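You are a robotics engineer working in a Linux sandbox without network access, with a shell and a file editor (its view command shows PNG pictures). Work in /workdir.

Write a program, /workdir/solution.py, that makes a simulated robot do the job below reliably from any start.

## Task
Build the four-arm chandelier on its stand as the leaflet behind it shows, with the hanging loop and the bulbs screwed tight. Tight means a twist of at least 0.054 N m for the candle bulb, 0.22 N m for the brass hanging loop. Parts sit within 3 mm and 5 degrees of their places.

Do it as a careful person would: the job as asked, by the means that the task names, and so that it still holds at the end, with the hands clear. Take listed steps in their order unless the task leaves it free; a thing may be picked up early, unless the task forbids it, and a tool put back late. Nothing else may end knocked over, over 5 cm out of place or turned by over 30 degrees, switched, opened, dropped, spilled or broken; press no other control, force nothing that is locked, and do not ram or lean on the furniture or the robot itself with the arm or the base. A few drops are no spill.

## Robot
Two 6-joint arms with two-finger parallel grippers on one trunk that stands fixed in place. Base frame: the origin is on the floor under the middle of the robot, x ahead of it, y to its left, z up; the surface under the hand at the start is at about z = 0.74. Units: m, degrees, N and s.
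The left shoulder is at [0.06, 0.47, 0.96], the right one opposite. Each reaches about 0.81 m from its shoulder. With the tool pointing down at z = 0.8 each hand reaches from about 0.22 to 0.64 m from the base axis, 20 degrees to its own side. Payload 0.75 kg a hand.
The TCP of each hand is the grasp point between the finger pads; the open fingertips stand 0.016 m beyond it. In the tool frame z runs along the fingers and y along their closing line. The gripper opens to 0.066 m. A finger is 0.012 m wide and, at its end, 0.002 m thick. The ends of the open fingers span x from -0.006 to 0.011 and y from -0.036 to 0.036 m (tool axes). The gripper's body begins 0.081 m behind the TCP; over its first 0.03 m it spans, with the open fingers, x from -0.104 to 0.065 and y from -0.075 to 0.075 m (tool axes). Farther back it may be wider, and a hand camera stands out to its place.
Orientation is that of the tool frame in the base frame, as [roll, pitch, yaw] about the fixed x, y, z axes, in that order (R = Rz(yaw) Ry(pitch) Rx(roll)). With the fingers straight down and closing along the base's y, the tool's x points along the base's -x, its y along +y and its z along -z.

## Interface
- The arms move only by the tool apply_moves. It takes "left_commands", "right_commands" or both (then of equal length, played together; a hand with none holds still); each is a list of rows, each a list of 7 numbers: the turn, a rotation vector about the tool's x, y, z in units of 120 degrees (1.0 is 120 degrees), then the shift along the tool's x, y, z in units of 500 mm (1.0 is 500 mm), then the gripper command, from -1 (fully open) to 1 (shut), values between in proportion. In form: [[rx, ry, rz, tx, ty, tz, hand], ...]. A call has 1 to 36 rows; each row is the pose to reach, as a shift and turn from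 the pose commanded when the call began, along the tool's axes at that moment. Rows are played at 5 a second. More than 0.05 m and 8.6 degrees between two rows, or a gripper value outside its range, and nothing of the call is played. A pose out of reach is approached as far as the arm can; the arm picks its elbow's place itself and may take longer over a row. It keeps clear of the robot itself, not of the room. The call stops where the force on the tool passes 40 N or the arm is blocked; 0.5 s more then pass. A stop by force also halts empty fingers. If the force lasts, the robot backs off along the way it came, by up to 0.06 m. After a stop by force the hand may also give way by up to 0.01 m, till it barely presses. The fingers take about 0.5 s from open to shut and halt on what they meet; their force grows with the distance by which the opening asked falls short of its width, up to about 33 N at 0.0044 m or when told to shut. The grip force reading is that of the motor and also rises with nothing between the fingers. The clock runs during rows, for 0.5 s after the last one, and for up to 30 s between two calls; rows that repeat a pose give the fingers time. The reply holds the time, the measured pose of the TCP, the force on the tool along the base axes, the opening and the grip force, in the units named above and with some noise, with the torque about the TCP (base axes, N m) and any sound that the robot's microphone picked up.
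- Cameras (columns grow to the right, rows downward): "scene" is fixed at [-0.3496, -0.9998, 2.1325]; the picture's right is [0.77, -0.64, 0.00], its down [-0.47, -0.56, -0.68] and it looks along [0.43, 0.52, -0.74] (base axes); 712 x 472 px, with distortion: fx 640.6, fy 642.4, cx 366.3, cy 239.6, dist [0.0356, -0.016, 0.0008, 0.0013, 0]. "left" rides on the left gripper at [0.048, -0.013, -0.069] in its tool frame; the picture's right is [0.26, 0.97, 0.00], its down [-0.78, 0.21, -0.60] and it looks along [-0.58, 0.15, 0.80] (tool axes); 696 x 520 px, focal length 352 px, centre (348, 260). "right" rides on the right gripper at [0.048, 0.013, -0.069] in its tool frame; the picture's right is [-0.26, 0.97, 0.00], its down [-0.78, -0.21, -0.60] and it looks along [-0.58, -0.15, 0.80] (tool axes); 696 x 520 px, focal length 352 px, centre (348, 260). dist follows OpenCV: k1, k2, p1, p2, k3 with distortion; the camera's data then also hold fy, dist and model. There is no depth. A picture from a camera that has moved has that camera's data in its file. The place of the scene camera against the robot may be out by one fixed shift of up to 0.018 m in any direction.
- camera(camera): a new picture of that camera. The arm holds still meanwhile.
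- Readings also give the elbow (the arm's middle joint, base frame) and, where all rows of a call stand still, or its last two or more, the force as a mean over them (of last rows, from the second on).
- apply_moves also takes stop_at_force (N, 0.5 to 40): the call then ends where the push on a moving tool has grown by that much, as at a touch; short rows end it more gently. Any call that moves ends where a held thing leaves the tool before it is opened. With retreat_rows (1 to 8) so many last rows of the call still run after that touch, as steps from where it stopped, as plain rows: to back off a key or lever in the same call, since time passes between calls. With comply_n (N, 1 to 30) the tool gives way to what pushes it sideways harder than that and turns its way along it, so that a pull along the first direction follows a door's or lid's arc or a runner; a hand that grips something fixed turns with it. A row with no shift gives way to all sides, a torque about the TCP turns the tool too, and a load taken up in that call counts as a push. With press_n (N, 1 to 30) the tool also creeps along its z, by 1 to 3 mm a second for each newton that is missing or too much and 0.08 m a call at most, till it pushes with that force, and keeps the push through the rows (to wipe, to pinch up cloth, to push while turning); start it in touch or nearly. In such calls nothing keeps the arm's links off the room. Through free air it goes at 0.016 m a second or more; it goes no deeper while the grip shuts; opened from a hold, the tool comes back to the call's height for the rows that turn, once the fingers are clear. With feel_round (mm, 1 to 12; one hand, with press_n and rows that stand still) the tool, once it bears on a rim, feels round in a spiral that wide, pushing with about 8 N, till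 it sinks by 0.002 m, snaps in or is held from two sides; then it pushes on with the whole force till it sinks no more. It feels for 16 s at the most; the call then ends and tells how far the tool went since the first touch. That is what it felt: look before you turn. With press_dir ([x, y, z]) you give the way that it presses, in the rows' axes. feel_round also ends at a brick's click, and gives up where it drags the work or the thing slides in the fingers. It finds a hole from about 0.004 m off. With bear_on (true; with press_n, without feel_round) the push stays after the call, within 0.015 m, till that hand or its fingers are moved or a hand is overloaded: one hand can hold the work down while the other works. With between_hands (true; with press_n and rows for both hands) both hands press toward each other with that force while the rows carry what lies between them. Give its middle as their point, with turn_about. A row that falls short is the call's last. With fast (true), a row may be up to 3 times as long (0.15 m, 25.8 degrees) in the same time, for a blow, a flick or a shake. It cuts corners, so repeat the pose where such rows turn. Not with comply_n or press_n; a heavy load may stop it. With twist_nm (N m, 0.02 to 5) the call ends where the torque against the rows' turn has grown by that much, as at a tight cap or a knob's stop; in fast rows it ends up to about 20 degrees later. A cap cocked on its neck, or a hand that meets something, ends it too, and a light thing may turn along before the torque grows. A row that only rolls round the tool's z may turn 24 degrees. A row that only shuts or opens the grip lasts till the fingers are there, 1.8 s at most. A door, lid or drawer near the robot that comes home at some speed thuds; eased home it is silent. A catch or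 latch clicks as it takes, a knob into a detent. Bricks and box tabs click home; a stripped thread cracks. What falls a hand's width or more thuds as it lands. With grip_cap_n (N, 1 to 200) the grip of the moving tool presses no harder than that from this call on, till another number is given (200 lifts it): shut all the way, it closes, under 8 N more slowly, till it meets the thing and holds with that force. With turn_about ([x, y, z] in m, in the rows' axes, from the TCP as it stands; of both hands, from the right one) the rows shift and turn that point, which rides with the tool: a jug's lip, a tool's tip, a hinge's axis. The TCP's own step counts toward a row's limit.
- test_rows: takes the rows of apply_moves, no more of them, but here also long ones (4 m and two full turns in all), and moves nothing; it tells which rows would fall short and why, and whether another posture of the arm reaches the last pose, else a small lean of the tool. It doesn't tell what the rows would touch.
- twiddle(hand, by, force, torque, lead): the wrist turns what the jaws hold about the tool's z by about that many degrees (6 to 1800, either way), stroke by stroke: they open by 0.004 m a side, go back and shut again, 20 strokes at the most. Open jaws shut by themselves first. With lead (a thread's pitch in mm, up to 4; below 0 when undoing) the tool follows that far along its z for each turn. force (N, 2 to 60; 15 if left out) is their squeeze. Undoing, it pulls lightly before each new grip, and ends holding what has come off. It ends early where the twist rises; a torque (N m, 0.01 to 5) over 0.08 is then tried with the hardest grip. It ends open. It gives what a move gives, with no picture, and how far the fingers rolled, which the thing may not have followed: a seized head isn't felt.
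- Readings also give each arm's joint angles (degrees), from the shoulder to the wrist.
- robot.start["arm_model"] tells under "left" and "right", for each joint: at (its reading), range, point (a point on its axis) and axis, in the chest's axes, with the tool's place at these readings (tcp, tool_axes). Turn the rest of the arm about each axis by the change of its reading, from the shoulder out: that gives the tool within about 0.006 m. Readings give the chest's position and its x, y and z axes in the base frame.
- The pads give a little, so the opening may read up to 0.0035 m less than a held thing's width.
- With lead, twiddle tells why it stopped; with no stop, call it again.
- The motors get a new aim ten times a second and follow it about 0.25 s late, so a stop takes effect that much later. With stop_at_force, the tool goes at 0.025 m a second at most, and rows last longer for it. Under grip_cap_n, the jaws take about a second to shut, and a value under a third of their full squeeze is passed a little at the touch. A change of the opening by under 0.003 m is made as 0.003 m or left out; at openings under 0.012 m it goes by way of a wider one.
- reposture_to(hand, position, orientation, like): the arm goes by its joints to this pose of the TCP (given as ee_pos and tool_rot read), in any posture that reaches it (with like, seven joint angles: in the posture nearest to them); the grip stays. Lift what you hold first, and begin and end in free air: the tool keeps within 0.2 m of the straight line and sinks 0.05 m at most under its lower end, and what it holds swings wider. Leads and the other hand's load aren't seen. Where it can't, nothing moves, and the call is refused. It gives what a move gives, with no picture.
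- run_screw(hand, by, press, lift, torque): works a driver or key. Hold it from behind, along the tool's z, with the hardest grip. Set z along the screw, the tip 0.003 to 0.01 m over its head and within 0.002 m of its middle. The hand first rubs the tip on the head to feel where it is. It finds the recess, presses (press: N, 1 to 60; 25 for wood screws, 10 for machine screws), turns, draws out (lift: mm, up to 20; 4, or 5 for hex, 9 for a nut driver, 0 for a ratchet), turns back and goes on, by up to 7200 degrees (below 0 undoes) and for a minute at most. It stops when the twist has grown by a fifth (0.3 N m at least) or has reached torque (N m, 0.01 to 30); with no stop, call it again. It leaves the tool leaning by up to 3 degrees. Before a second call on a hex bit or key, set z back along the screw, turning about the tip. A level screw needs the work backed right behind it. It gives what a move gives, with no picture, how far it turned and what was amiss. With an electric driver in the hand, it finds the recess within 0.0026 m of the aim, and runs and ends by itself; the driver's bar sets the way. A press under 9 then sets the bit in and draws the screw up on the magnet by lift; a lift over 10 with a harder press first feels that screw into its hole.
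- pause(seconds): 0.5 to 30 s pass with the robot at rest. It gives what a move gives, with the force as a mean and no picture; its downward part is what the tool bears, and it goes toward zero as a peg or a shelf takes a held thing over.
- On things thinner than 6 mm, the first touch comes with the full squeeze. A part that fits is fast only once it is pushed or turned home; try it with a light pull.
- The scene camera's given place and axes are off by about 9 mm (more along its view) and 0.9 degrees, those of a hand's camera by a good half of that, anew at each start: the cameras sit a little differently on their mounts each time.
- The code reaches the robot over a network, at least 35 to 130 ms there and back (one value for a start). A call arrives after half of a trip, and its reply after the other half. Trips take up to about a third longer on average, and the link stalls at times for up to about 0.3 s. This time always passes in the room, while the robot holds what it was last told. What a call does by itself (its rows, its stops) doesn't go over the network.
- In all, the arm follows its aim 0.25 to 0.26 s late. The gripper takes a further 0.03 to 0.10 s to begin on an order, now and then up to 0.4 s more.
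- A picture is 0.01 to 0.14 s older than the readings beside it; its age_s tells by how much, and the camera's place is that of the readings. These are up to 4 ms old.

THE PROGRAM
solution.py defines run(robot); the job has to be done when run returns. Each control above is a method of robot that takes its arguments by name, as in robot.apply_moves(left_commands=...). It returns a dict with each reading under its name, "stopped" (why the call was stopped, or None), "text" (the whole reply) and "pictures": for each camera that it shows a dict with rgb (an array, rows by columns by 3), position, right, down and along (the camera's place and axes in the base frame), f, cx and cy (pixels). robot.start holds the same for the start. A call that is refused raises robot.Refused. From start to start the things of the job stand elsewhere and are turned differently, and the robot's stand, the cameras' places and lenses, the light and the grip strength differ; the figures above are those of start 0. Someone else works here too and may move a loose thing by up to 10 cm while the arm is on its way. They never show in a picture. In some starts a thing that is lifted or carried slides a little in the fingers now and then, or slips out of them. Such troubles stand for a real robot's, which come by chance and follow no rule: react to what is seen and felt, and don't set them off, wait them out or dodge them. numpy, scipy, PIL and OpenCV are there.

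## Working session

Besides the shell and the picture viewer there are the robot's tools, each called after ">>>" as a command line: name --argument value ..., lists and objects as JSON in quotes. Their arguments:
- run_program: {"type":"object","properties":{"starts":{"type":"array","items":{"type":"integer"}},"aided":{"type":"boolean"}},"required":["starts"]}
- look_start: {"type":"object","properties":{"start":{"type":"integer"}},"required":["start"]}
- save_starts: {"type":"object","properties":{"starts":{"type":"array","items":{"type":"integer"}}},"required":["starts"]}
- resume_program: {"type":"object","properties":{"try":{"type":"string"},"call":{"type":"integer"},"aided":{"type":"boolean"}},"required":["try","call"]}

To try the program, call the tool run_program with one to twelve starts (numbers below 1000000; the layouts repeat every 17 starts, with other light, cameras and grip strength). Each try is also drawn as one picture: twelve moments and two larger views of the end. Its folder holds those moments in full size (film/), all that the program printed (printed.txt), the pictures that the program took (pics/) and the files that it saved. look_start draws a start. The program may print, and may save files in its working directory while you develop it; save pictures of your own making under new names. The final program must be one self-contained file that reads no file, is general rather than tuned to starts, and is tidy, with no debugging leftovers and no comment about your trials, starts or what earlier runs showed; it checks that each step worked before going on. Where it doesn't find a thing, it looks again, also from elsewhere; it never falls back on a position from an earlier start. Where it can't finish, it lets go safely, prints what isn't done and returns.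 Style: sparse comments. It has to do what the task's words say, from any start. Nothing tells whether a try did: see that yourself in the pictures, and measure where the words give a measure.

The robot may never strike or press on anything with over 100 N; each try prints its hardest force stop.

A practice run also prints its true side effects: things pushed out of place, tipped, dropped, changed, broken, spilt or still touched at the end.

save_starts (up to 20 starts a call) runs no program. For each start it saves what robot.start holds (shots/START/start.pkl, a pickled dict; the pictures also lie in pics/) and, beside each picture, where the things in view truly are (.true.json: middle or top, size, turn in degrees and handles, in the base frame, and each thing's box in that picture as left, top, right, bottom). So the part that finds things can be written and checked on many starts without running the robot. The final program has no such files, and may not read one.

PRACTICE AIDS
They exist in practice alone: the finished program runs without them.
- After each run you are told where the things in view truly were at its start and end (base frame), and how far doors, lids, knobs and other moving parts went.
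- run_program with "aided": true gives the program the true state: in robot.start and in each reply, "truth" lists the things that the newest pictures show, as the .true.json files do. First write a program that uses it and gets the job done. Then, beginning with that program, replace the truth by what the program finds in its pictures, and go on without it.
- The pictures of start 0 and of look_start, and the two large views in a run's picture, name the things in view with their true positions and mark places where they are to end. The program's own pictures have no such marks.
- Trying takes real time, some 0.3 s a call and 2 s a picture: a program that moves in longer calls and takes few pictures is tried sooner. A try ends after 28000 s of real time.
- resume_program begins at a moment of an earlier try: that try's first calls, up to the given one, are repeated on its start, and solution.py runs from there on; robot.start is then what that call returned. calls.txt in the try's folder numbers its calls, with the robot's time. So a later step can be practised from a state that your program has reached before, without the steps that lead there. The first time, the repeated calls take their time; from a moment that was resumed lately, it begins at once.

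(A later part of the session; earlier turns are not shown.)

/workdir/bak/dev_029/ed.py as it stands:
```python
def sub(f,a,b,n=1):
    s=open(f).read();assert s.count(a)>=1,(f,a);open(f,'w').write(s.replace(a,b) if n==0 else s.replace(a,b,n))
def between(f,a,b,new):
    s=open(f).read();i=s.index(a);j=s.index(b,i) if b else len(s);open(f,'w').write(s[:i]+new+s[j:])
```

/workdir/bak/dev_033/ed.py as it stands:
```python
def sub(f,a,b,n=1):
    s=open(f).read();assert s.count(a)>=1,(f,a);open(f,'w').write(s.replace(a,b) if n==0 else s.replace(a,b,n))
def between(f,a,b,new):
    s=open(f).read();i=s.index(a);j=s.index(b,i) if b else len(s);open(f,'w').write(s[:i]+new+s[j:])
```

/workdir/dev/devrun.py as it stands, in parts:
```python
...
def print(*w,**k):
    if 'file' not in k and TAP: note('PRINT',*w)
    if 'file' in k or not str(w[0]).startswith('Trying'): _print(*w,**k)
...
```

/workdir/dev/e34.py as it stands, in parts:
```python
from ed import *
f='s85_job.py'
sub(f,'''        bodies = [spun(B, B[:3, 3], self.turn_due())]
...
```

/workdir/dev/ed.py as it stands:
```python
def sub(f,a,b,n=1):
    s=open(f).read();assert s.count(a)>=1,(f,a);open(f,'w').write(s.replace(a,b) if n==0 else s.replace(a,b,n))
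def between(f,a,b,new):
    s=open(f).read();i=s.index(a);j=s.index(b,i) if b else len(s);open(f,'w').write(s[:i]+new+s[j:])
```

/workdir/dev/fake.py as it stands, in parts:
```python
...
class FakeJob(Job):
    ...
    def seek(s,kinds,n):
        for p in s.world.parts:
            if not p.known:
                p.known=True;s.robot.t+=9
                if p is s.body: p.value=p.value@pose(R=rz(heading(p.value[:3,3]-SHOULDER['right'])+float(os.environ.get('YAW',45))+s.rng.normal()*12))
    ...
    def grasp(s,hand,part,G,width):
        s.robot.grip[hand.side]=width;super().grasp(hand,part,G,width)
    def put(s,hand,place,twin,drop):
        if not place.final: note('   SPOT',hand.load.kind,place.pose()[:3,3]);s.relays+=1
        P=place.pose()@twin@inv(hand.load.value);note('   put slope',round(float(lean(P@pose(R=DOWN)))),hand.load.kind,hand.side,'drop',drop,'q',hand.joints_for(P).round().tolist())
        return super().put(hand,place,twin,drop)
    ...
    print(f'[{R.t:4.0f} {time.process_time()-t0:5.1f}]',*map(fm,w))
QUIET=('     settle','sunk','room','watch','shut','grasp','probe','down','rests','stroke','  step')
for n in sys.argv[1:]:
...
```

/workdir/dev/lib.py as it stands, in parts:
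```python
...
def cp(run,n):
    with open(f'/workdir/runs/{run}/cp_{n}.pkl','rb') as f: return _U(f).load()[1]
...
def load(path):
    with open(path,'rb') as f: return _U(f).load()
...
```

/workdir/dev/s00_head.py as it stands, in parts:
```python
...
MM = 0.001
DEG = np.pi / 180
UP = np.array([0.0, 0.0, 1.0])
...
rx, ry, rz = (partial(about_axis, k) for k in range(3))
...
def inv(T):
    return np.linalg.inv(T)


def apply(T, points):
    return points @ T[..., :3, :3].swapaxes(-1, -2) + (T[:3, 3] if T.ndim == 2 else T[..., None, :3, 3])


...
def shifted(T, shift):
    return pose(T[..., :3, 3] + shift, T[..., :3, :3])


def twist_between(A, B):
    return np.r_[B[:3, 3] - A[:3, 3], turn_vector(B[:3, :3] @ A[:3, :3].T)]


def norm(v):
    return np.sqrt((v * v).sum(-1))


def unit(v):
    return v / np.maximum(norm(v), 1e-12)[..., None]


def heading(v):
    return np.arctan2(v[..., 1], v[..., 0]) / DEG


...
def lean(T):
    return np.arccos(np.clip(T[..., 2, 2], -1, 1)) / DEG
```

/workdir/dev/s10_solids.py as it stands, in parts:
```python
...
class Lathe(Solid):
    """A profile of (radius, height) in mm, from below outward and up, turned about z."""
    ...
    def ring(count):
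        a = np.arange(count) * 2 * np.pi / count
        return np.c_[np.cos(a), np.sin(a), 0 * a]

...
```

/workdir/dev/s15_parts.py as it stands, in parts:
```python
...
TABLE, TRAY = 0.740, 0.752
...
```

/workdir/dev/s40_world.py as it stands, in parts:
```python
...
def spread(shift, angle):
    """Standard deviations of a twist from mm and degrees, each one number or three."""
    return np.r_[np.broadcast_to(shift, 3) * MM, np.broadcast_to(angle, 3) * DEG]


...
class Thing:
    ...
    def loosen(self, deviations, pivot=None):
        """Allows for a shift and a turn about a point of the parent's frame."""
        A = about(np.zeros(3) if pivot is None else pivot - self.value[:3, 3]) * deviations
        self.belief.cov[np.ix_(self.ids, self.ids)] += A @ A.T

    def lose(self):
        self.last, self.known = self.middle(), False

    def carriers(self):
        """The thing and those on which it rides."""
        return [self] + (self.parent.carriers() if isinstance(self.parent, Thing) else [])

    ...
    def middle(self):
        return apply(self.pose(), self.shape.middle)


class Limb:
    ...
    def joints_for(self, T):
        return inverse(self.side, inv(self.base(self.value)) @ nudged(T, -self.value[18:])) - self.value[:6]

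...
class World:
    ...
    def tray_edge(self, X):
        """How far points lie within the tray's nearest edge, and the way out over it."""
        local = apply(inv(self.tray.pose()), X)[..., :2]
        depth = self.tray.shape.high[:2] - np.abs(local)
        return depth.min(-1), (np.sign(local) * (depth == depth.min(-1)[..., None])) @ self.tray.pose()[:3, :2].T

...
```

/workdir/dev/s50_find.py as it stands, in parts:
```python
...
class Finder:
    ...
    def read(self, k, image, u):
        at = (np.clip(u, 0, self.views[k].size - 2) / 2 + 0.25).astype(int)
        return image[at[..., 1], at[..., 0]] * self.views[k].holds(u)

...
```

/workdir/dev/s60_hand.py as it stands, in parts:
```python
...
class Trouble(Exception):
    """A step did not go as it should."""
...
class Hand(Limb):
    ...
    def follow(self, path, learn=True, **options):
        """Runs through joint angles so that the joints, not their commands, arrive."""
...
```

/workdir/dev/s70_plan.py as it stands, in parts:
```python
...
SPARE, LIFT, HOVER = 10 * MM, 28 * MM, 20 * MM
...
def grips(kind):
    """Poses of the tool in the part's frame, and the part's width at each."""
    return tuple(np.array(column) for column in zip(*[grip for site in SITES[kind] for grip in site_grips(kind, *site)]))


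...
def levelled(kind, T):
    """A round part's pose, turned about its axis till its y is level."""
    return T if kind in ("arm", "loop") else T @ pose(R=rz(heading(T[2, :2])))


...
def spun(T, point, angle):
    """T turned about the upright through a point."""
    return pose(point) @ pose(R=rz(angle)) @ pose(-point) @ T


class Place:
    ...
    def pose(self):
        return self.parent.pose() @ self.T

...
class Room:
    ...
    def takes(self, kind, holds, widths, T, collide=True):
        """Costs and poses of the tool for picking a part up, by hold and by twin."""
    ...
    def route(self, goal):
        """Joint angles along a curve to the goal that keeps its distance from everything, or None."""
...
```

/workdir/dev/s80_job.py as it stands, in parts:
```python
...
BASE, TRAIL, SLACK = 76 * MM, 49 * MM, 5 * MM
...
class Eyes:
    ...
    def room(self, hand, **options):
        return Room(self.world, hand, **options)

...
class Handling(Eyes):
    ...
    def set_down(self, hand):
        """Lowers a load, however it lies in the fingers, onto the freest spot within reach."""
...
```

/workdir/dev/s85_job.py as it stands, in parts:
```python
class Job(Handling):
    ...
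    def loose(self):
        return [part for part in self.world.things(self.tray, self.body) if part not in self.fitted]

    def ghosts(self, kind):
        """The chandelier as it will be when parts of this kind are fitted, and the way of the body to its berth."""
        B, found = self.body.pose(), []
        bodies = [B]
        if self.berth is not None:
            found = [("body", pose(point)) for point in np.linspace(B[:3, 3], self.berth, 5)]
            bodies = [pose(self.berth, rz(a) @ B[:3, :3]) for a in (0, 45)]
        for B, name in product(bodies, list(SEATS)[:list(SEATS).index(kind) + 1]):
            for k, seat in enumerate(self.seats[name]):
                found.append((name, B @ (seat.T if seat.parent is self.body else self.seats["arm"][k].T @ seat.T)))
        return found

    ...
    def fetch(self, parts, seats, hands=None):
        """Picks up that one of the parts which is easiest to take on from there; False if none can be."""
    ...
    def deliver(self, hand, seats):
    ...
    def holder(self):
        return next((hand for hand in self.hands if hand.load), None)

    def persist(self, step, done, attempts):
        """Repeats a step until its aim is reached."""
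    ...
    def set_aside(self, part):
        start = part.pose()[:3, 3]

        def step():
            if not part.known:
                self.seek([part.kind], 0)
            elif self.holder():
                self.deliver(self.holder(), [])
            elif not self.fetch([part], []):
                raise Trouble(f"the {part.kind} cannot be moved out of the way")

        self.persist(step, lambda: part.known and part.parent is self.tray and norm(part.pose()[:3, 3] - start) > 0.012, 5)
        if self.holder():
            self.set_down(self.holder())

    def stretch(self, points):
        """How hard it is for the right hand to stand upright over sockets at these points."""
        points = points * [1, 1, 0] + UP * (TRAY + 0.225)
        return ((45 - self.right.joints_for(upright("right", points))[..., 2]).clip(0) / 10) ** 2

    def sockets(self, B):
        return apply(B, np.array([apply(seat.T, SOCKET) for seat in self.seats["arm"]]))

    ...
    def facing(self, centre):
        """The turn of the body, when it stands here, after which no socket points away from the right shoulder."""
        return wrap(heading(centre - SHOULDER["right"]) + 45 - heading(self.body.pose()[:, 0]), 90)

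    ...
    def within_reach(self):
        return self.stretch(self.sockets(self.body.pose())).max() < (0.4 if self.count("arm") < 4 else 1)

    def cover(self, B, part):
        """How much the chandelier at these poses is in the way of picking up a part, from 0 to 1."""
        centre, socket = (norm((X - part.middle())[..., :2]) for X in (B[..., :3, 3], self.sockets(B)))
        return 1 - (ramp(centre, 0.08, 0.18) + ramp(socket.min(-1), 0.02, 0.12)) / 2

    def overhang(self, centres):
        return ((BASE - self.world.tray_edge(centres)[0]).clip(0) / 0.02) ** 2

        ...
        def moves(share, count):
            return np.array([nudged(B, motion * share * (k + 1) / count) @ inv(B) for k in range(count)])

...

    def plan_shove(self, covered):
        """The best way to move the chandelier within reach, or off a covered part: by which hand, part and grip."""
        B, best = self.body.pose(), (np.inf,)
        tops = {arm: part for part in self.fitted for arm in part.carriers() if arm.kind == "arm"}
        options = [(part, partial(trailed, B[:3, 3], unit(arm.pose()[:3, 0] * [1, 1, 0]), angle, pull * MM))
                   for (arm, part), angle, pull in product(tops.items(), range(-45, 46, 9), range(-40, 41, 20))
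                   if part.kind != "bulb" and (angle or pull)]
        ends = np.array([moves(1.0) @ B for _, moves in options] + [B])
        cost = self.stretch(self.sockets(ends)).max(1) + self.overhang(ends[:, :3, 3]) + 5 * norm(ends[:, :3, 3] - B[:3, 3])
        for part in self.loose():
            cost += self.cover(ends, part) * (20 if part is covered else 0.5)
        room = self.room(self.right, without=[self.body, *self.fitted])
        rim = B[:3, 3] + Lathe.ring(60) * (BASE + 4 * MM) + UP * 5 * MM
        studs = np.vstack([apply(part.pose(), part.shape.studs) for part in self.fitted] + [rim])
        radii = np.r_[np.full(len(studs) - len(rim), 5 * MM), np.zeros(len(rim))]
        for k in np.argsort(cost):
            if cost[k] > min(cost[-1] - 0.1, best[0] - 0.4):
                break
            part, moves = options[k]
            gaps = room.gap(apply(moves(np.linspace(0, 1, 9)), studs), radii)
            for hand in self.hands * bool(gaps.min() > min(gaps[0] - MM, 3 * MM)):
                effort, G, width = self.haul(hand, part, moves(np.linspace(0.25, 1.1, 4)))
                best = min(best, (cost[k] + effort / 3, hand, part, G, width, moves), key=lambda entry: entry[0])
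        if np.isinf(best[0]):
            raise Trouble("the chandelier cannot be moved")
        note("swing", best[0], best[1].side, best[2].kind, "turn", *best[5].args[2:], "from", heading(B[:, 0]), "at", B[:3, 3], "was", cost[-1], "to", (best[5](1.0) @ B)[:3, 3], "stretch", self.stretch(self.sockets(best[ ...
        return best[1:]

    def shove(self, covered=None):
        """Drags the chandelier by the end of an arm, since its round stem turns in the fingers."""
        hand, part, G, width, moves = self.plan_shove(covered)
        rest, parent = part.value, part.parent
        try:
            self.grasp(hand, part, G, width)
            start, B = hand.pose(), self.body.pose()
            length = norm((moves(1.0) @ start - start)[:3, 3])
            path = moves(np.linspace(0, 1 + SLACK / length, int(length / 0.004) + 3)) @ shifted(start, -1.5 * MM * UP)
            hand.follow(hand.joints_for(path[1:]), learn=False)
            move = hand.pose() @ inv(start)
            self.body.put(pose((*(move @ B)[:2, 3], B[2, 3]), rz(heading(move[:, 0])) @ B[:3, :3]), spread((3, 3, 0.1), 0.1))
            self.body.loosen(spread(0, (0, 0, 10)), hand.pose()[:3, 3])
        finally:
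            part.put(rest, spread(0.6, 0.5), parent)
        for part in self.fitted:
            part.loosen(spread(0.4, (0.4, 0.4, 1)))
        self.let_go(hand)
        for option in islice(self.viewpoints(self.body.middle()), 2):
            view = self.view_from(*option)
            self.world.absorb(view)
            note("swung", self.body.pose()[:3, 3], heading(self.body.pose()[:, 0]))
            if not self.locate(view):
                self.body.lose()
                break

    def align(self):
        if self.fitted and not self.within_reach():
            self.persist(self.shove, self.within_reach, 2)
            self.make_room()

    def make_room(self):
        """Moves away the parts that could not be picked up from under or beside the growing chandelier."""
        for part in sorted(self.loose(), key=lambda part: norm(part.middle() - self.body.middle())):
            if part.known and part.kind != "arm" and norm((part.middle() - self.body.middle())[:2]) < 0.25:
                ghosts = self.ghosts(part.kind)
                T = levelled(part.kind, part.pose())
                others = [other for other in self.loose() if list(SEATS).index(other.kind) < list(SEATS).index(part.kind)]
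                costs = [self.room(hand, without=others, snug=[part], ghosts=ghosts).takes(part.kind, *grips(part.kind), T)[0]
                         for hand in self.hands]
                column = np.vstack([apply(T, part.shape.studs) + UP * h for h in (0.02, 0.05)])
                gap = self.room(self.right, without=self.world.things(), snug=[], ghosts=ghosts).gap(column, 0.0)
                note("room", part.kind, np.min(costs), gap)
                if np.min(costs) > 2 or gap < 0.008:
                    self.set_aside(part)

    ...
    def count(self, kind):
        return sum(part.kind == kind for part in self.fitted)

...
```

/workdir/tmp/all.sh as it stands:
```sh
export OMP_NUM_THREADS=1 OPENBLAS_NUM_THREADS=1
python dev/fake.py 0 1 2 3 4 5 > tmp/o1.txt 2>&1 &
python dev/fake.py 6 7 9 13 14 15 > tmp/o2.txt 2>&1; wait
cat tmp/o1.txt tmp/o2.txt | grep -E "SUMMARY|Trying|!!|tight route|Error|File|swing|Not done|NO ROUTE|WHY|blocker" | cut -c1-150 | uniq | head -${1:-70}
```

```bash
cd /workdir; export OMP_NUM_THREADS=1 OPENBLAS_NUM_THREADS=1; cat > dev/e35.py <<'E'
from ed import *
f='s85_job.py'
between(f,'    def plan_shove(self, covered):','        room = self.room(self.right, without=[self.body, *self.fitted])','''    def judge(self, B, covered):
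        """How ill the chandelier would stand at these poses."""
        cost = self.stretch(self.sockets(B)).max(1) + self.overhang(B[:, :3, 3])
        return cost + sum(self.cover(B, part) * (20 if part is covered else 0.5) for part in self.loose())

    def plan_shove(self, covered):
        """The best way to move the chandelier within reach, or off a covered part: by which hand, part and grip."""
        B, best = self.body.pose(), (np.inf,)
        tops = {arm: part for part in self.fitted for arm in part.carriers() if arm.kind == "arm"}
        options = [(part, partial(trailed, B[:3, 3], unit(arm.pose()[:3, 0] * [1, 1, 0]), angle, pull * MM))
                   for (arm, part), angle, pull in product(tops.items(), range(-45, 46, 9), range(-40, 41, 20))
                   if part.kind != "bulb" and (angle or pull)]
        bare = not self.count("plate")
        if bare:
            options += [(self.body, partial(trailed, B[:3, 3], way, 0, pull * MM))
                        for way, pull in product(Lathe.ring(16), (12, 24, 36))]
        ends = np.array([moves(1.0) @ B for _, moves in options] + [B])
        cost = self.judge(ends, covered)
        if bare:
            cost[:-1] = np.minimum(cost, self.judge(pose(B[:3, 3], ends[:, :3, :3]), covered) + 0.8)[:-1]
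        inside = self.world.tray_edge(ends[:, :3, 3])[0]
        cost += np.where(inside < min(inside[-1], BASE / 2), np.inf, 5 * norm(ends[:, :3, 3] - B[:3, 3]))
''')
between(f,'        rest, parent = part.value, part.parent\n        try:','        for part in self.fitted:\n            part.loosen','''        rest, parent = part.value, part.parent
        try:
            self.grasp(hand, part, G, width)
            start, B = hand.pose(), self.body.pose()
            length = norm((moves(1.0) @ start - start)[:3, 3])
            path = moves(np.linspace(0, 1 + SLACK / length, int(length / 0.004) + 3)) @ shifted(start, -1.5 * MM * UP)
            hand.follow(hand.joints_for(path[1:]), learn=False)
        finally:
            if part is not self.body:
                part.put(rest, spread(0.6, 0.5), parent)
        move = hand.pose() @ inv(start)
        self.body.put(pose((*(move @ B)[:2, 3], TRAY), rz(heading(move[:, 0]) + heading(B[:, 0]))), spread((3, 3, 1), 0.5))
        self.body.loosen(spread(0, (0, 0, 10)), hand.pose()[:3, 3])
''')
sub(f,"self.persist(self.shove, self.within_reach, 2)","self.persist(self.shove, self.within_reach, 3)")
between(f,'''            if not part.known:
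                self.seek([part.kind], 0)
            elif self.holder():''','        self.persist(step, lambda: part.known and part.parent is self.tray','''            if self.holder():
                self.deliver(self.holder(), [])
            elif not part.known:
                self.seek([part.kind], 0)
            elif not self.fetch([part], []):
                part.lose()
                self.seek([part.kind], 0)
                raise Trouble(f"the {part.kind} cannot be moved out of the way")

''')
E
cd dev && python e35.py && cd .. && grep -n "def ring" -A3 dev/s10_solids.py; YAW=0 python dev/fake.py 2 9 | grep -E "swing|berth|drag|Trying|Error|File|SUMM" | cut -c1-190|uniq; sed -n '/def stand/,/^    def /p' dev/s50_find.py
```

```text
56:    def ring(count):
57-        a = np.arange(count) * 2 * np.pi / count
58-        return np.c_[np.cos(a), np.sin(a), 0 * a]
59-
[  45   0.3] berth [ 0.434 -0.227  0.752] from [ 0.589 -0.067  0.752] cost 4.787
[  68   0.8] drag 1.831 right 45.000 turn -4.368 yaw to be 78.020
[ 153   1.9] swing 3.762 right arm turn 45 -0.020 from 34.529 at [ 0.434 -0.227  0.752] was 13.849 to [ 0.434 -0.192  0.752] stretch 3.560 over 2.151
[ 179   2.0] swing 3.017 right body turn 0 0.036 from 81.350 at [ 0.434 -0.191  0.752] was 5.278 to [ 0.434 -0.227  0.752] stretch 0.056 over 2.236
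Trying again: the pan cannot be moved out of the way.
[ 762  10.7] swing 12.706 right pan turn -9 0.000 from 81.350 at [ 0.434 -0.232  0.752] was 13.955 to [ 0.426 -0.23   0.752] stretch 0.000 over 3.494
Trying again: the pan cannot be moved out of the way.
Trying again: no pan can be picked up.
[ 876  11.2] swing 12.320 right pan turn -9 0.000 from 70.686 at [ 0.425 -0.23   0.752] was 12.430 to [ 0.428 -0.223  0.752] stretch 1.118 over 3.177
[ 917  12.3] swing 1.485 right pan turn 18 0.000 from 59.967 at [ 0.429 -0.221  0.752] was 4.769 to [ 0.443 -0.227  0.752] stretch 0.294 over 1.062
Trying again: no pan can be picked up.
SUMMARY 2 fitted 20 sim 1353 calls 509 looks 187 relays 7 cpu 15
[  74   1.7] berth [ 0.427 -0.215  0.752] from [ 0.593 -0.042  0.752] cost 6.296
[ 116   2.8] drag 1.640 right 45.000 turn 33.669 yaw to be 79.791
[ 195   3.9] swing 4.641 right arm turn -45 -0.020 from 36.299 at [ 0.427 -0.215  0.752] was 14.885 to [ 0.438 -0.182  0.752] stretch 11.412 over 1.391
[ 223   4.1] swing 2.648 right body turn 0 0.036 from -10.522 at [ 0.439 -0.181  0.752] was 13.234 to [ 0.439 -0.217  0.752] stretch 0.465 over 1.353
SUMMARY 9 fitted 20 sim 1162 calls 516 looks 194 relays 9 cpu 17
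        def standing(p):
            return self.world.tray.pose() @ pose((p[0], p[1], TABLE - TRAY), rz(p[2] * 100) @ ry(p[3] * 100))

        def cost(p):
            return -sum((self.sheet(k, standing(p)) * paper).sum() for k, paper in enumerate(papers))

        best = min(([0.23, y, 0, 0.25] for y in np.arange(-0.2, 0.2, 0.05)), key=cost)
        for _ in range(2):
            simplex = np.vstack([best, best + 0.03 * np.eye(4)])
            best = minimize(cost, best, method="Nelder-Mead", options={"initial_simplex": simplex, "maxfev": 150}).x
        return standing(best)

    def cover(self, thing):
    def stand(self, thing, T):
        """Takes a found pose over; what is nearly upright on the ground stands on it."""
        ground = self.world.ground(T[:3, 3])
        if lean(T) < 5 and abs(T[2, 3] - ground) < 3 * MM and thing.kind != "arm":
            loose = 0.1 if thing.kind == "body" else 1
            thing.put(pose((*T[:2, 3], ground), rz(heading(T[:, 0]))), spread((1.5, 1.5, 0.6 * loose), (loose, loose, 2)))
        else:
            X = apply(T, thing.shape.hull)
            sunk = (self.world.ground(X) - X[:, 2]).max()
            thing.put(shifted(T, UP * sunk * (abs(sunk) < 4 * MM)), spread((1.5, 1.5, 1), 2))

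    def find(self, things, grid):
```

```bash
cd /workdir; export OMP_NUM_THREADS=1 OPENBLAS_NUM_THREADS=1; YAW=0 WHY=1 python dev/fake.py 2 | grep -vE "put slope|deliver|meet" | cut -c1-190|uniq | head -40; python - <<'E'
exec(open('/workdir/dev/lib.py').read())
L=pickle.load(open('tmp/lay2.pkl','rb'));print(L['tray'][:3,3],heading(L['tray'][:,0]))
for k,T in L['parts']: print(k,T[:3,3].round(3),round(float(lean(T))),end=' | ')
E
```

```text
=== layout 2
[  45   0.3] berth [ 0.434 -0.227  0.752] from [ 0.589 -0.067  0.752] cost 4.787
[  45   0.6] plan pan right cost 3.333 take 0.000 grip 4 put
[  58   0.8]    SPOT pan [ 0.474 -0.487  0.74 ]
[  68   0.9] drag 1.831 right 45.000 turn -4.368 yaw to be 78.020
[  85   1.0] lag [0. 0. 0.]
[ 112   1.7]    long route 45
[ 122   1.7] plan arm right cost 0.313 take 0.063 grip 18 fit
[ 153   1.9] swing 3.762 right arm turn 45 -0.020 from 34.529 at [ 0.434 -0.227  0.752] was 13.849 to [ 0.434 -0.192  0.752] stretch 3.560 over 2.151
[ 171   2.0] swung [ 0.434 -0.191  0.752] 81.350
[ 171   2.0]    long route 35
[ 179   2.0] swung [ 0.434 -0.191  0.752] 81.350
[ 179   2.1] swing 3.017 right body turn 0 0.036 from 81.350 at [ 0.434 -0.191  0.752] was 5.278 to [ 0.434 -0.227  0.752] stretch 0.056 over 2.236
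[ 197   2.1] swung [ 0.434 -0.232  0.752] 81.350
[ 204   2.1] swung [ 0.434 -0.232  0.752] 81.350
[ 204   2.6] plan bulb right cost 4.640 take 0.000 grip 7 put
[ 214   2.8]    SPOT bulb [ 0.429 -0.532  0.74 ]
WHY pan [ 0.584 -0.242  0.76 ] axis [0. 0. 1.] x [1.   0.05 0.  ]
  left ik {} 
   bare {} 
   all {}
  right ik {0: 1.0, 1: 0.6, 2: 0.2, 3: 0.1, 4: 0.0, 5: 0.1, 6: 0.2, 7: 0.6, 8: 1.0} 
   bare {1: 0.6, 2: 0.2, 3: 0.1, 4: 0.0, 5: 0.1, 6: 0.2, 7: 0.6} 
   all {}
   blocker body [ 0.434 -0.232  0.848] 84 -> 61
   blocker arm [ 0.51  -0.244  0.858] 84 -> 0
   blocker sleeve [ 0.636 -0.344  0.772] 84 -> 82
   blocker bulb [ 0.508 -0.392  0.8  ] 84 -> 79
   blocker bulb [ 0.583 -0.392  0.8  ] 84 -> 77
   blocker bulb [ 0.659 -0.393  0.8  ] 84 -> 83
Traceback (most recent call last):
  File "/workdir/dev/fake.py", line 97, in <module>
    try: J.prepare();J.assemble()
                     ~~~~~~~~~~^^
  File "/workdir/dev/s85_job.py", line 446, in assemble
    self.align()
    ~~~~~~~~~~^^
  File "/workdir/dev/s85_job.py", line 385, in align
    self.make_room()
    ~~~~~~~~~~~~~~^^
[ 0.547 -0.057  0.752] -0.126064892923077
body [ 0.589 -0.067  0.752] 0 | arm [0.586 0.303 0.751] 2 | arm [0.512 0.304 0.752] 1 | arm [0.659 0.302 0.751] 1 | arm [0.436 0.304 0.752] 1 | plate [0.411 0.103 0.752] 0 | baluster [0.508 0.128 0.751] 1 | bead [0.599 0.106 0.749] 1 | loop [0.66  0.128 0.75 ] 1 | pan [ 0.397 -0.477  0.74 ] 1 | pan [ 0.584 -0.242  0.751] 0 | pan [ 0.681 -0.256  0.75 ] 1 | pan [ 0.394 -0.166  0.752] 2 | sleeve [ 0.636 -0.344  0.751] 1 | sleeve [ 0.689 -0.323  0.75 ] 1 | sleeve [ 0.602 -0.459  0.751] 89 | sleeve [ 0.686 -0.459  0.752] 89 | bulb [ 0.508 -0.392  0.753] 0 | bulb [ 0.583 -0.392  0.752] 1 | bulb [ 0.432 -0.393  0.753] 1 | bulb [ 0.659 -0.393  0.752] 0 | 
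```

```bash
cd /workdir; export OMP_NUM_THREADS=1 OPENBLAS_NUM_THREADS=1; cd dev; python - <<'E'
from ed import *
sub('s85_job.py','''        bodies = [B]
''','''        bodies = [B if self.within_reach() else spun(B, B[:3, 3], self.facing(B[:3, 3]))]
''')
E
cd ..; sed -i 's/SUMMARY|Trying/SUMMARY|SPOT bulb|Trying/; s/cut -c1-150/cut -c1-120/' tmp/all.sh; YAW=0 bash tmp/all.sh; YAW=25 bash tmp/all.sh | grep -v swing
```

```text
[ 184   3.7] swing 0.974 right arm turn -36 0.000 from 48.927 at [ 0.353 -0.151  0.752] was 1.710 to [ 0.369 -0.177  0.7
SUMMARY 0 fitted 20 sim 983 calls 429 looks 160 relays 4 cpu 10
[ 195   4.5] swing 0.492 right body turn 0 0.024 from 47.047 at [ 0.364 -0.16   0.752] was 1.788 to [ 0.364 -0.184  0.75
SUMMARY 1 fitted 20 sim 1003 calls 448 looks 167 relays 5 cpu 12
[ 191   2.9] swing 3.473 right arm turn 45 -0.020 from 34.529 at [ 0.434 -0.227  0.752] was 13.722 to [ 0.434 -0.192  0.
[ 218   3.0] swing 2.724 right body turn 0 0.036 from 81.350 at [ 0.434 -0.191  0.752] was 5.040 to [ 0.434 -0.227  0.75
[ 252   3.7]    SPOT bulb [ 0.429 -0.532  0.74 ]
SUMMARY 2 fitted 20 sim 1116 calls 488 looks 182 relays 8 cpu 15
[ 202   5.7] swing 0.548 right body turn 0 0.012 from 48.523 at [ 0.355 -0.153  0.752] was 1.583 to [ 0.351 -0.164  0.75
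SUMMARY 3 fitted 20 sim 990 calls 440 looks 167 relays 5 cpu 13
[ 187   2.9] swing 0.590 right arm turn 9 -0.020 from 44.745 at [ 0.375 -0.174  0.752] was 1.351 to [ 0.357 -0.185  0.75
SUMMARY 4 fitted 20 sim 979 calls 432 looks 160 relays 4 cpu 10
[ 209   5.8] swing 0.646 right arm turn 18 0.000 from 48.179 at [ 0.358 -0.154  0.752] was 2.077 to [ 0.35  -0.167  0.75
SUMMARY 5 fitted 20 sim 1004 calls 448 looks 172 relays 7 cpu 14
[ 165   2.7] swing 0.391 right body turn 0 0.024 from 49.146 at [ 0.353 -0.149  0.752] was 1.837 to [ 0.353 -0.173  0.75
SUMMARY 6 fitted 20 sim 946 calls 420 looks 157 relays 4 cpu 10
[ 228   5.9] swing 0.658 right body turn 0 0.012 from 48.401 at [ 0.356 -0.154  0.752] was 1.645 to [ 0.351 -0.165  0.75
SUMMARY 7 fitted 20 sim 1073 calls 479 looks 184 relays 7 cpu 19
[ 262   5.0] swing 4.374 right arm turn -45 -0.020 from 36.299 at [ 0.427 -0.215  0.752] was 14.779 to [ 0.438 -0.182  0
[ 290   5.2] swing 2.328 right body turn 0 0.036 from -10.522 at [ 0.439 -0.181  0.752] was 13.034 to [ 0.439 -0.217  0.
[ 324   5.8]    SPOT bulb [ 0.499 -0.474  0.74 ]
[1119  15.7]    SPOT bulb [ 0.585 -0.378  0.752]
SUMMARY 9 fitted 20 sim 1184 calls 518 looks 194 relays 9 cpu 16
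[ 168   2.3] swing 0.446 right body turn 0 0.012 from 46.937 at [ 0.363 -0.163  0.752] was 1.281 to [ 0.358 -0.174  0.75
SUMMARY 13 fitted 20 sim 958 calls 417 looks 156 relays 3 cpu 12
[ 164   2.2] swing 0.685 right arm turn -27 0.000 from 48.188 at [ 0.357 -0.155  0.752] was 1.405 to [ 0.37  -0.174  0.7
SUMMARY 14 fitted 20 sim 966 calls 422 looks 156 relays 3 cpu 12
[ 194   3.5] swing 0.906 right body turn 0 0.024 from 46.954 at [ 0.365 -0.16   0.752] was 2.339 to [ 0.365 -0.184  0.75
SUMMARY 15 fitted 20 sim 1025 calls 456 looks 171 relays 6 cpu 14
SUMMARY 0 fitted 20 sim 960 calls 422 looks 157 relays 4 cpu 10
SUMMARY 1 fitted 20 sim 958 calls 426 looks 160 relays 4 cpu 11
Trying again: the chandelier cannot be moved.
[ 247   3.7]    SPOT bulb [ 0.429 -0.532  0.74 ]
Trying again: the chandelier cannot be moved.
[1069  13.9]    SPOT bulb [ 0.584 -0.393  0.752]
SUMMARY 2 fitted 20 sim 1132 calls 499 looks 188 relays 9 cpu 14
SUMMARY 3 fitted 20 sim 971 calls 435 looks 164 relays 5 cpu 12
SUMMARY 4 fitted 20 sim 982 calls 435 looks 161 relays 5 cpu 10
SUMMARY 5 fitted 20 sim 967 calls 428 looks 161 relays 5 cpu 9
SUMMARY 6 fitted 20 sim 938 calls 412 looks 154 relays 4 cpu 9
SUMMARY 7 fitted 20 sim 1060 calls 468 looks 177 relays 6 cpu 17
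Trying again: the chandelier cannot be moved.
[1067  14.9]    SPOT bulb [ 0.585 -0.378  0.752]
SUMMARY 9 fitted 20 sim 1133 calls 490 looks 184 relays 8 cpu 15
SUMMARY 13 fitted 20 sim 936 calls 412 looks 153 relays 3 cpu 9
SUMMARY 14 fitted 20 sim 979 calls 431 looks 160 relays 4 cpu 28
SUMMARY 15 fitted 20 sim 988 calls 436 looks 164 relays 5 cpu 12
```

```bash
cd /workdir; export OMP_NUM_THREADS=1 OPENBLAS_NUM_THREADS=1; sed -i "s/QUIET=('     settle','sunk','room',/QUIET=('     settle','sunk',/" dev/fake.py; YAW=0 python dev/fake.py 2 9 | grep -E "===|room bulb|SPOT bulb|plan bulb"; grep -H "room bulb" runs/0{29,3?}_start*/log.txt | awk '$(NF-1)>0.5 || $NF<0.02' | cut -c1-100; grep -H -A12 "deliver bulb .* put" runs/0{29,3?}_start*/log.txt | grep -E "rests bulb|PRINT|down bulb" | cut -c1-130
```

```text
=== layout 2
[  98   1.0] room bulb 0.562 0.010
[ 118   1.7] room bulb 0.000 0.025
[ 118   1.7] room bulb 0.000 0.025
[ 242   3.4] room bulb 0.563 0.001
[ 242   3.8] plan bulb right cost 4.640 take 0.000 grip 7 put
[ 252   4.0]    SPOT bulb [ 0.429 -0.532  0.74 ]
[ 260   4.0] room bulb 0.020 0.025
[ 260   4.1] room bulb 0.000 0.025
[ 856  13.9] plan bulb right cost 0.000 take 0.000 grip 7 fit
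[ 934  14.1] plan bulb right cost 0.000 take 0.000 grip 7 fit
[ 986  14.3] plan bulb right cost 2.312 take 0.062 grip 8 fit
[1067  14.6] plan bulb right cost 0.000 take 0.000 grip 7 fit
=== layout 9
[ 149   2.7] room bulb 0.562 0.014
[ 172   3.3] room bulb 0.000 0.025
[ 172   3.4] room bulb 0.000 0.025
[ 314   5.2] room bulb 0.562 0.002
[ 314   5.5] plan bulb right cost 4.613 take 0.000 grip 7 put
[ 324   5.7]    SPOT bulb [ 0.499 -0.474  0.74 ]
[ 331   5.7] room bulb 0.006 0.025
[ 331   5.8] room bulb 0.000 0.025
[ 893  14.5] plan bulb right cost 0.000 take 0.000 grip 7 fit
[ 975  14.8] plan bulb right cost 0.000 take 0.000 grip 7 fit
[1027  15.0] plan bulb right cost 0.000 take 0.000 grip 7 fit
[1108  15.8] plan bulb right cost 3.140 take 0.062 grip 6 put
[1119  16.1]    SPOT bulb [ 0.585 -0.378  0.752]
[1128  16.2] plan bulb right cost 0.002 take 0.000 grip 7 fit
runs/029_start104/log.txt:[ 128 #60] room bulb 0.5586 0.0114
runs/031_start111/log.txt:[ 246 #113] room bulb 0.4189 0.0156
runs/033_start206/log.txt:[ 129 #58] room bulb 0.5570 0.0129
runs/033_start213/log.txt:[ 246 #122] room bulb 0.4468 0.0179
```

```bash
cd /workdir; export OMP_NUM_THREADS=1 OPENBLAS_NUM_THREADS=1; cd dev; python - <<'E'
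from ed import *
sub('s85_job.py','''                column = np.vstack([apply(T, part.shape.studs) + UP * h for h in (0.02, 0.05)])
''','''                rises, margin = ((LIFT,), 3 * MM) if part.kind == "bulb" else ((0.02, 0.05), 8 * MM)
                column = np.vstack([apply(T, part.shape.studs) + UP * rise for rise in rises])
''')
sub('s85_job.py',"or gap < 0.008:","or gap < margin:")
E
cd ..; cat > tmp/sh.py <<'E'
exec(open('/workdir/dev/lib.py').read())
np.set_printoptions(suppress=True,precision=3,linewidth=200)
def note(*w): print('  ',*[x.round(3) if isinstance(x,(np.ndarray,float,np.floating)) and hasattr(x,'round') else x for x in w])
for run,n,kind in (('033_start210',545,'pan'),('033_start210',600,'pan'),('033_start204',844,'sleeve'),('033_start204',874,'sleeve')):
    job=cp(run,n);part=next(p for p in job.loose() if p.kind==kind);print(run,n,part.middle(),'reach',job.within_reach())
    for it in range(4):
        c=min(job.room(h,snug=[part]).takes(kind,*grips(kind),levelled(kind,part.pose()))[0].min() for h in job.hands)
        print(' take',c,'cover',job.cover(job.body.pose(),part),'reach',job.within_reach())
        if np.isfinite(c): break
        t=time.process_time()
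        try: hand,p,G,w,moves=job.plan_shove(part)
        except Trouble as e: print(e);break
        job.body.value=moves(1.0)@job.body.value;print('   cpu',time.process_time()-t)
# set_down on a pivoted arm
for run,n in (('033_start213',224),('033_start216',220),('033_start216',222)):
    job=cp(run,n);h=job.left;part=h.load
    def tr(hand,T): print('  now',hand.pose()[:3,3],'to',T[:3,3],'turn',norm(twist_between(hand.pose(),T)[3:])/DEG,'part',apply(T@part.value,part.shape.middle),'route',job.room(hand,partner=True).route(hand.joints_for(T)) is not None);raise Trouble
    job.travel=tr
    try: job.set_down(h)
    except Trouble: pass
E
python tmp/sh.py; YAW=0 python dev/fake.py 2 9 | grep -E "===|room bulb|SPOT bulb|plan bulb|tight|meet|SUMM"
```

```text
033_start210 545 [ 0.296 -0.271  0.76 ] reach True
 take inf cover 0.6771412946131752 reach True
   swing 6.212 right pan turn 9 0.04 from -7.479 at [ 0.353 -0.165  0.752] was 13.6 to [ 0.393 -0.156  0.752] stretch 1.21 over 0.0
   cpu 0.07156337000000002
 take 0.3524062118078457 cover 0.2391464804886989 reach False
=== layout 2
[  98   1.0] room bulb 0.562 0.016
[ 118   1.7] room bulb 0.000 0.025
[ 118   1.7] room bulb 0.000 0.025
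[ 137   2.7] plan arm left cost 1.576 take 0.976 grip 101 meet
[ 151   2.7] deliver arm left 0.600 meet
[ 151   2.9] meet 0.567 [ 0.469 -0.07   0.8  ] 2.977
[ 242   3.4] room bulb 0.563 0.010
[ 242   3.5] room bulb 0.020 0.025
[ 242   3.5] room bulb 0.000 0.025
[ 242   3.8] plan arm left cost 1.587 take 0.987 grip 101 meet
[ 257   3.9] deliver arm left 0.600 meet
[ 257   4.0] meet 0.718 [0.488 0.019 0.833] 2.325
[ 291   4.5] plan arm left cost 1.593 take 0.993 grip 80 meet
[ 303   4.5] deliver arm left 0.600 meet
[ 303   4.7] meet 0.399 [ 0.496 -0.035  0.801] 3.273
[ 364   6.5] plan arm left cost 1.600 take 1.000 grip 80 meet
[ 375   6.5] deliver arm left 0.600 meet
[ 375   6.7] meet 0.675 [0.522 0.042 0.833] 5.927
[ 838  14.1] plan bulb right cost 2.381 take 0.131 grip 6 fit
[ 916  14.5] plan bulb right cost 0.040 take 0.040 grip 7 fit
[ 960  14.8] plan bulb right cost 0.000 take 0.000 grip 7 fit
[1043  15.1] plan bulb right cost 3.120 take 0.062 grip 6 fit
SUMMARY 2 fitted 20 sim 1092 calls 473 looks 178 relays 7 cpu 15
=== layout 9
[ 149   2.9] room bulb 0.562 0.018
[ 172   3.6] room bulb 0.000 0.025
[ 172   3.7] room bulb 0.000 0.025
[ 203   4.6] plan arm left cost 1.558 take 0.958 grip 101 meet
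[ 219   4.7] deliver arm left 0.600 meet
[ 219   4.9] meet 0.567 [ 0.469 -0.07   0.8  ] 2.977
[ 314   5.5] room bulb 0.562 0.009
[ 314   5.5] room bulb 0.006 0.025
[ 314   5.6] room bulb 0.000 0.025
[ 314   5.9] plan arm left cost 1.600 take 1.000 grip 101 meet
[ 329   6.0] deliver arm left 0.600 meet
[ 329   6.2] meet 0.754 [ 0.437 -0.089  0.811] 2.771
[ 368   6.6] plan arm left cost 1.594 take 0.994 grip 80 meet
[ 381   6.7] deliver arm left 0.600 meet
[ 381   6.8] meet 0.453 [ 0.496 -0.035  0.801] 3.273
[ 416   7.1] plan arm left cost 4.306 take 1.050 grip 99 meet
[ 431   7.2] deliver arm left 3.257 meet
[ 431   7.3] meet 3.829 [0.526 0.164 0.853] 29.165
[ 433   7.9] plan arm right cost 4.286 take 1.686 grip 29 meet
[ 449   8.5] deliver arm right 2.600 meet
[ 449   8.7] meet 2.456 [0.53  0.095 0.842] 3.442
[ 451   8.8] plan arm left cost 1.612 take 1.012 grip 80 meet
[ 466   8.8] deliver arm left 0.600 meet
[ 466   9.0] meet 0.812 [0.509 0.005 0.906] 11.839
[ 882  13.9] plan bulb right cost 2.430 take 0.180 grip 6 fit
[ 963  14.1] plan bulb right cost 0.026 take 0.026 grip 7 fit
[1018  14.4] plan bulb right cost 0.000 take 0.000 grip 7 fit
[1100  15.2] plan bulb right cost 3.140 take 0.062 grip 6 put
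[1110  15.5]    SPOT bulb [ 0.585 -0.378  0.752]
[1120  15.6] plan bulb right cost 0.002 take 0.000 grip 7 fit
SUMMARY 9 fitted 20 sim 1167 calls 505 looks 190 relays 8 cpu 16Traceback (most recent call last):
  File "/workdir/tmp/sh.py", line 5, in <module>
    job=cp(run,n);part=next(p for p in job.loose() if p.kind==kind);print(run,n,part.middle(),'reach',job.within_reach())
                       ~~~~^^^^^^^^^^^^^^^^^^^^^^^^^^^^^^^^^^^^^^^^
StopIteration
```

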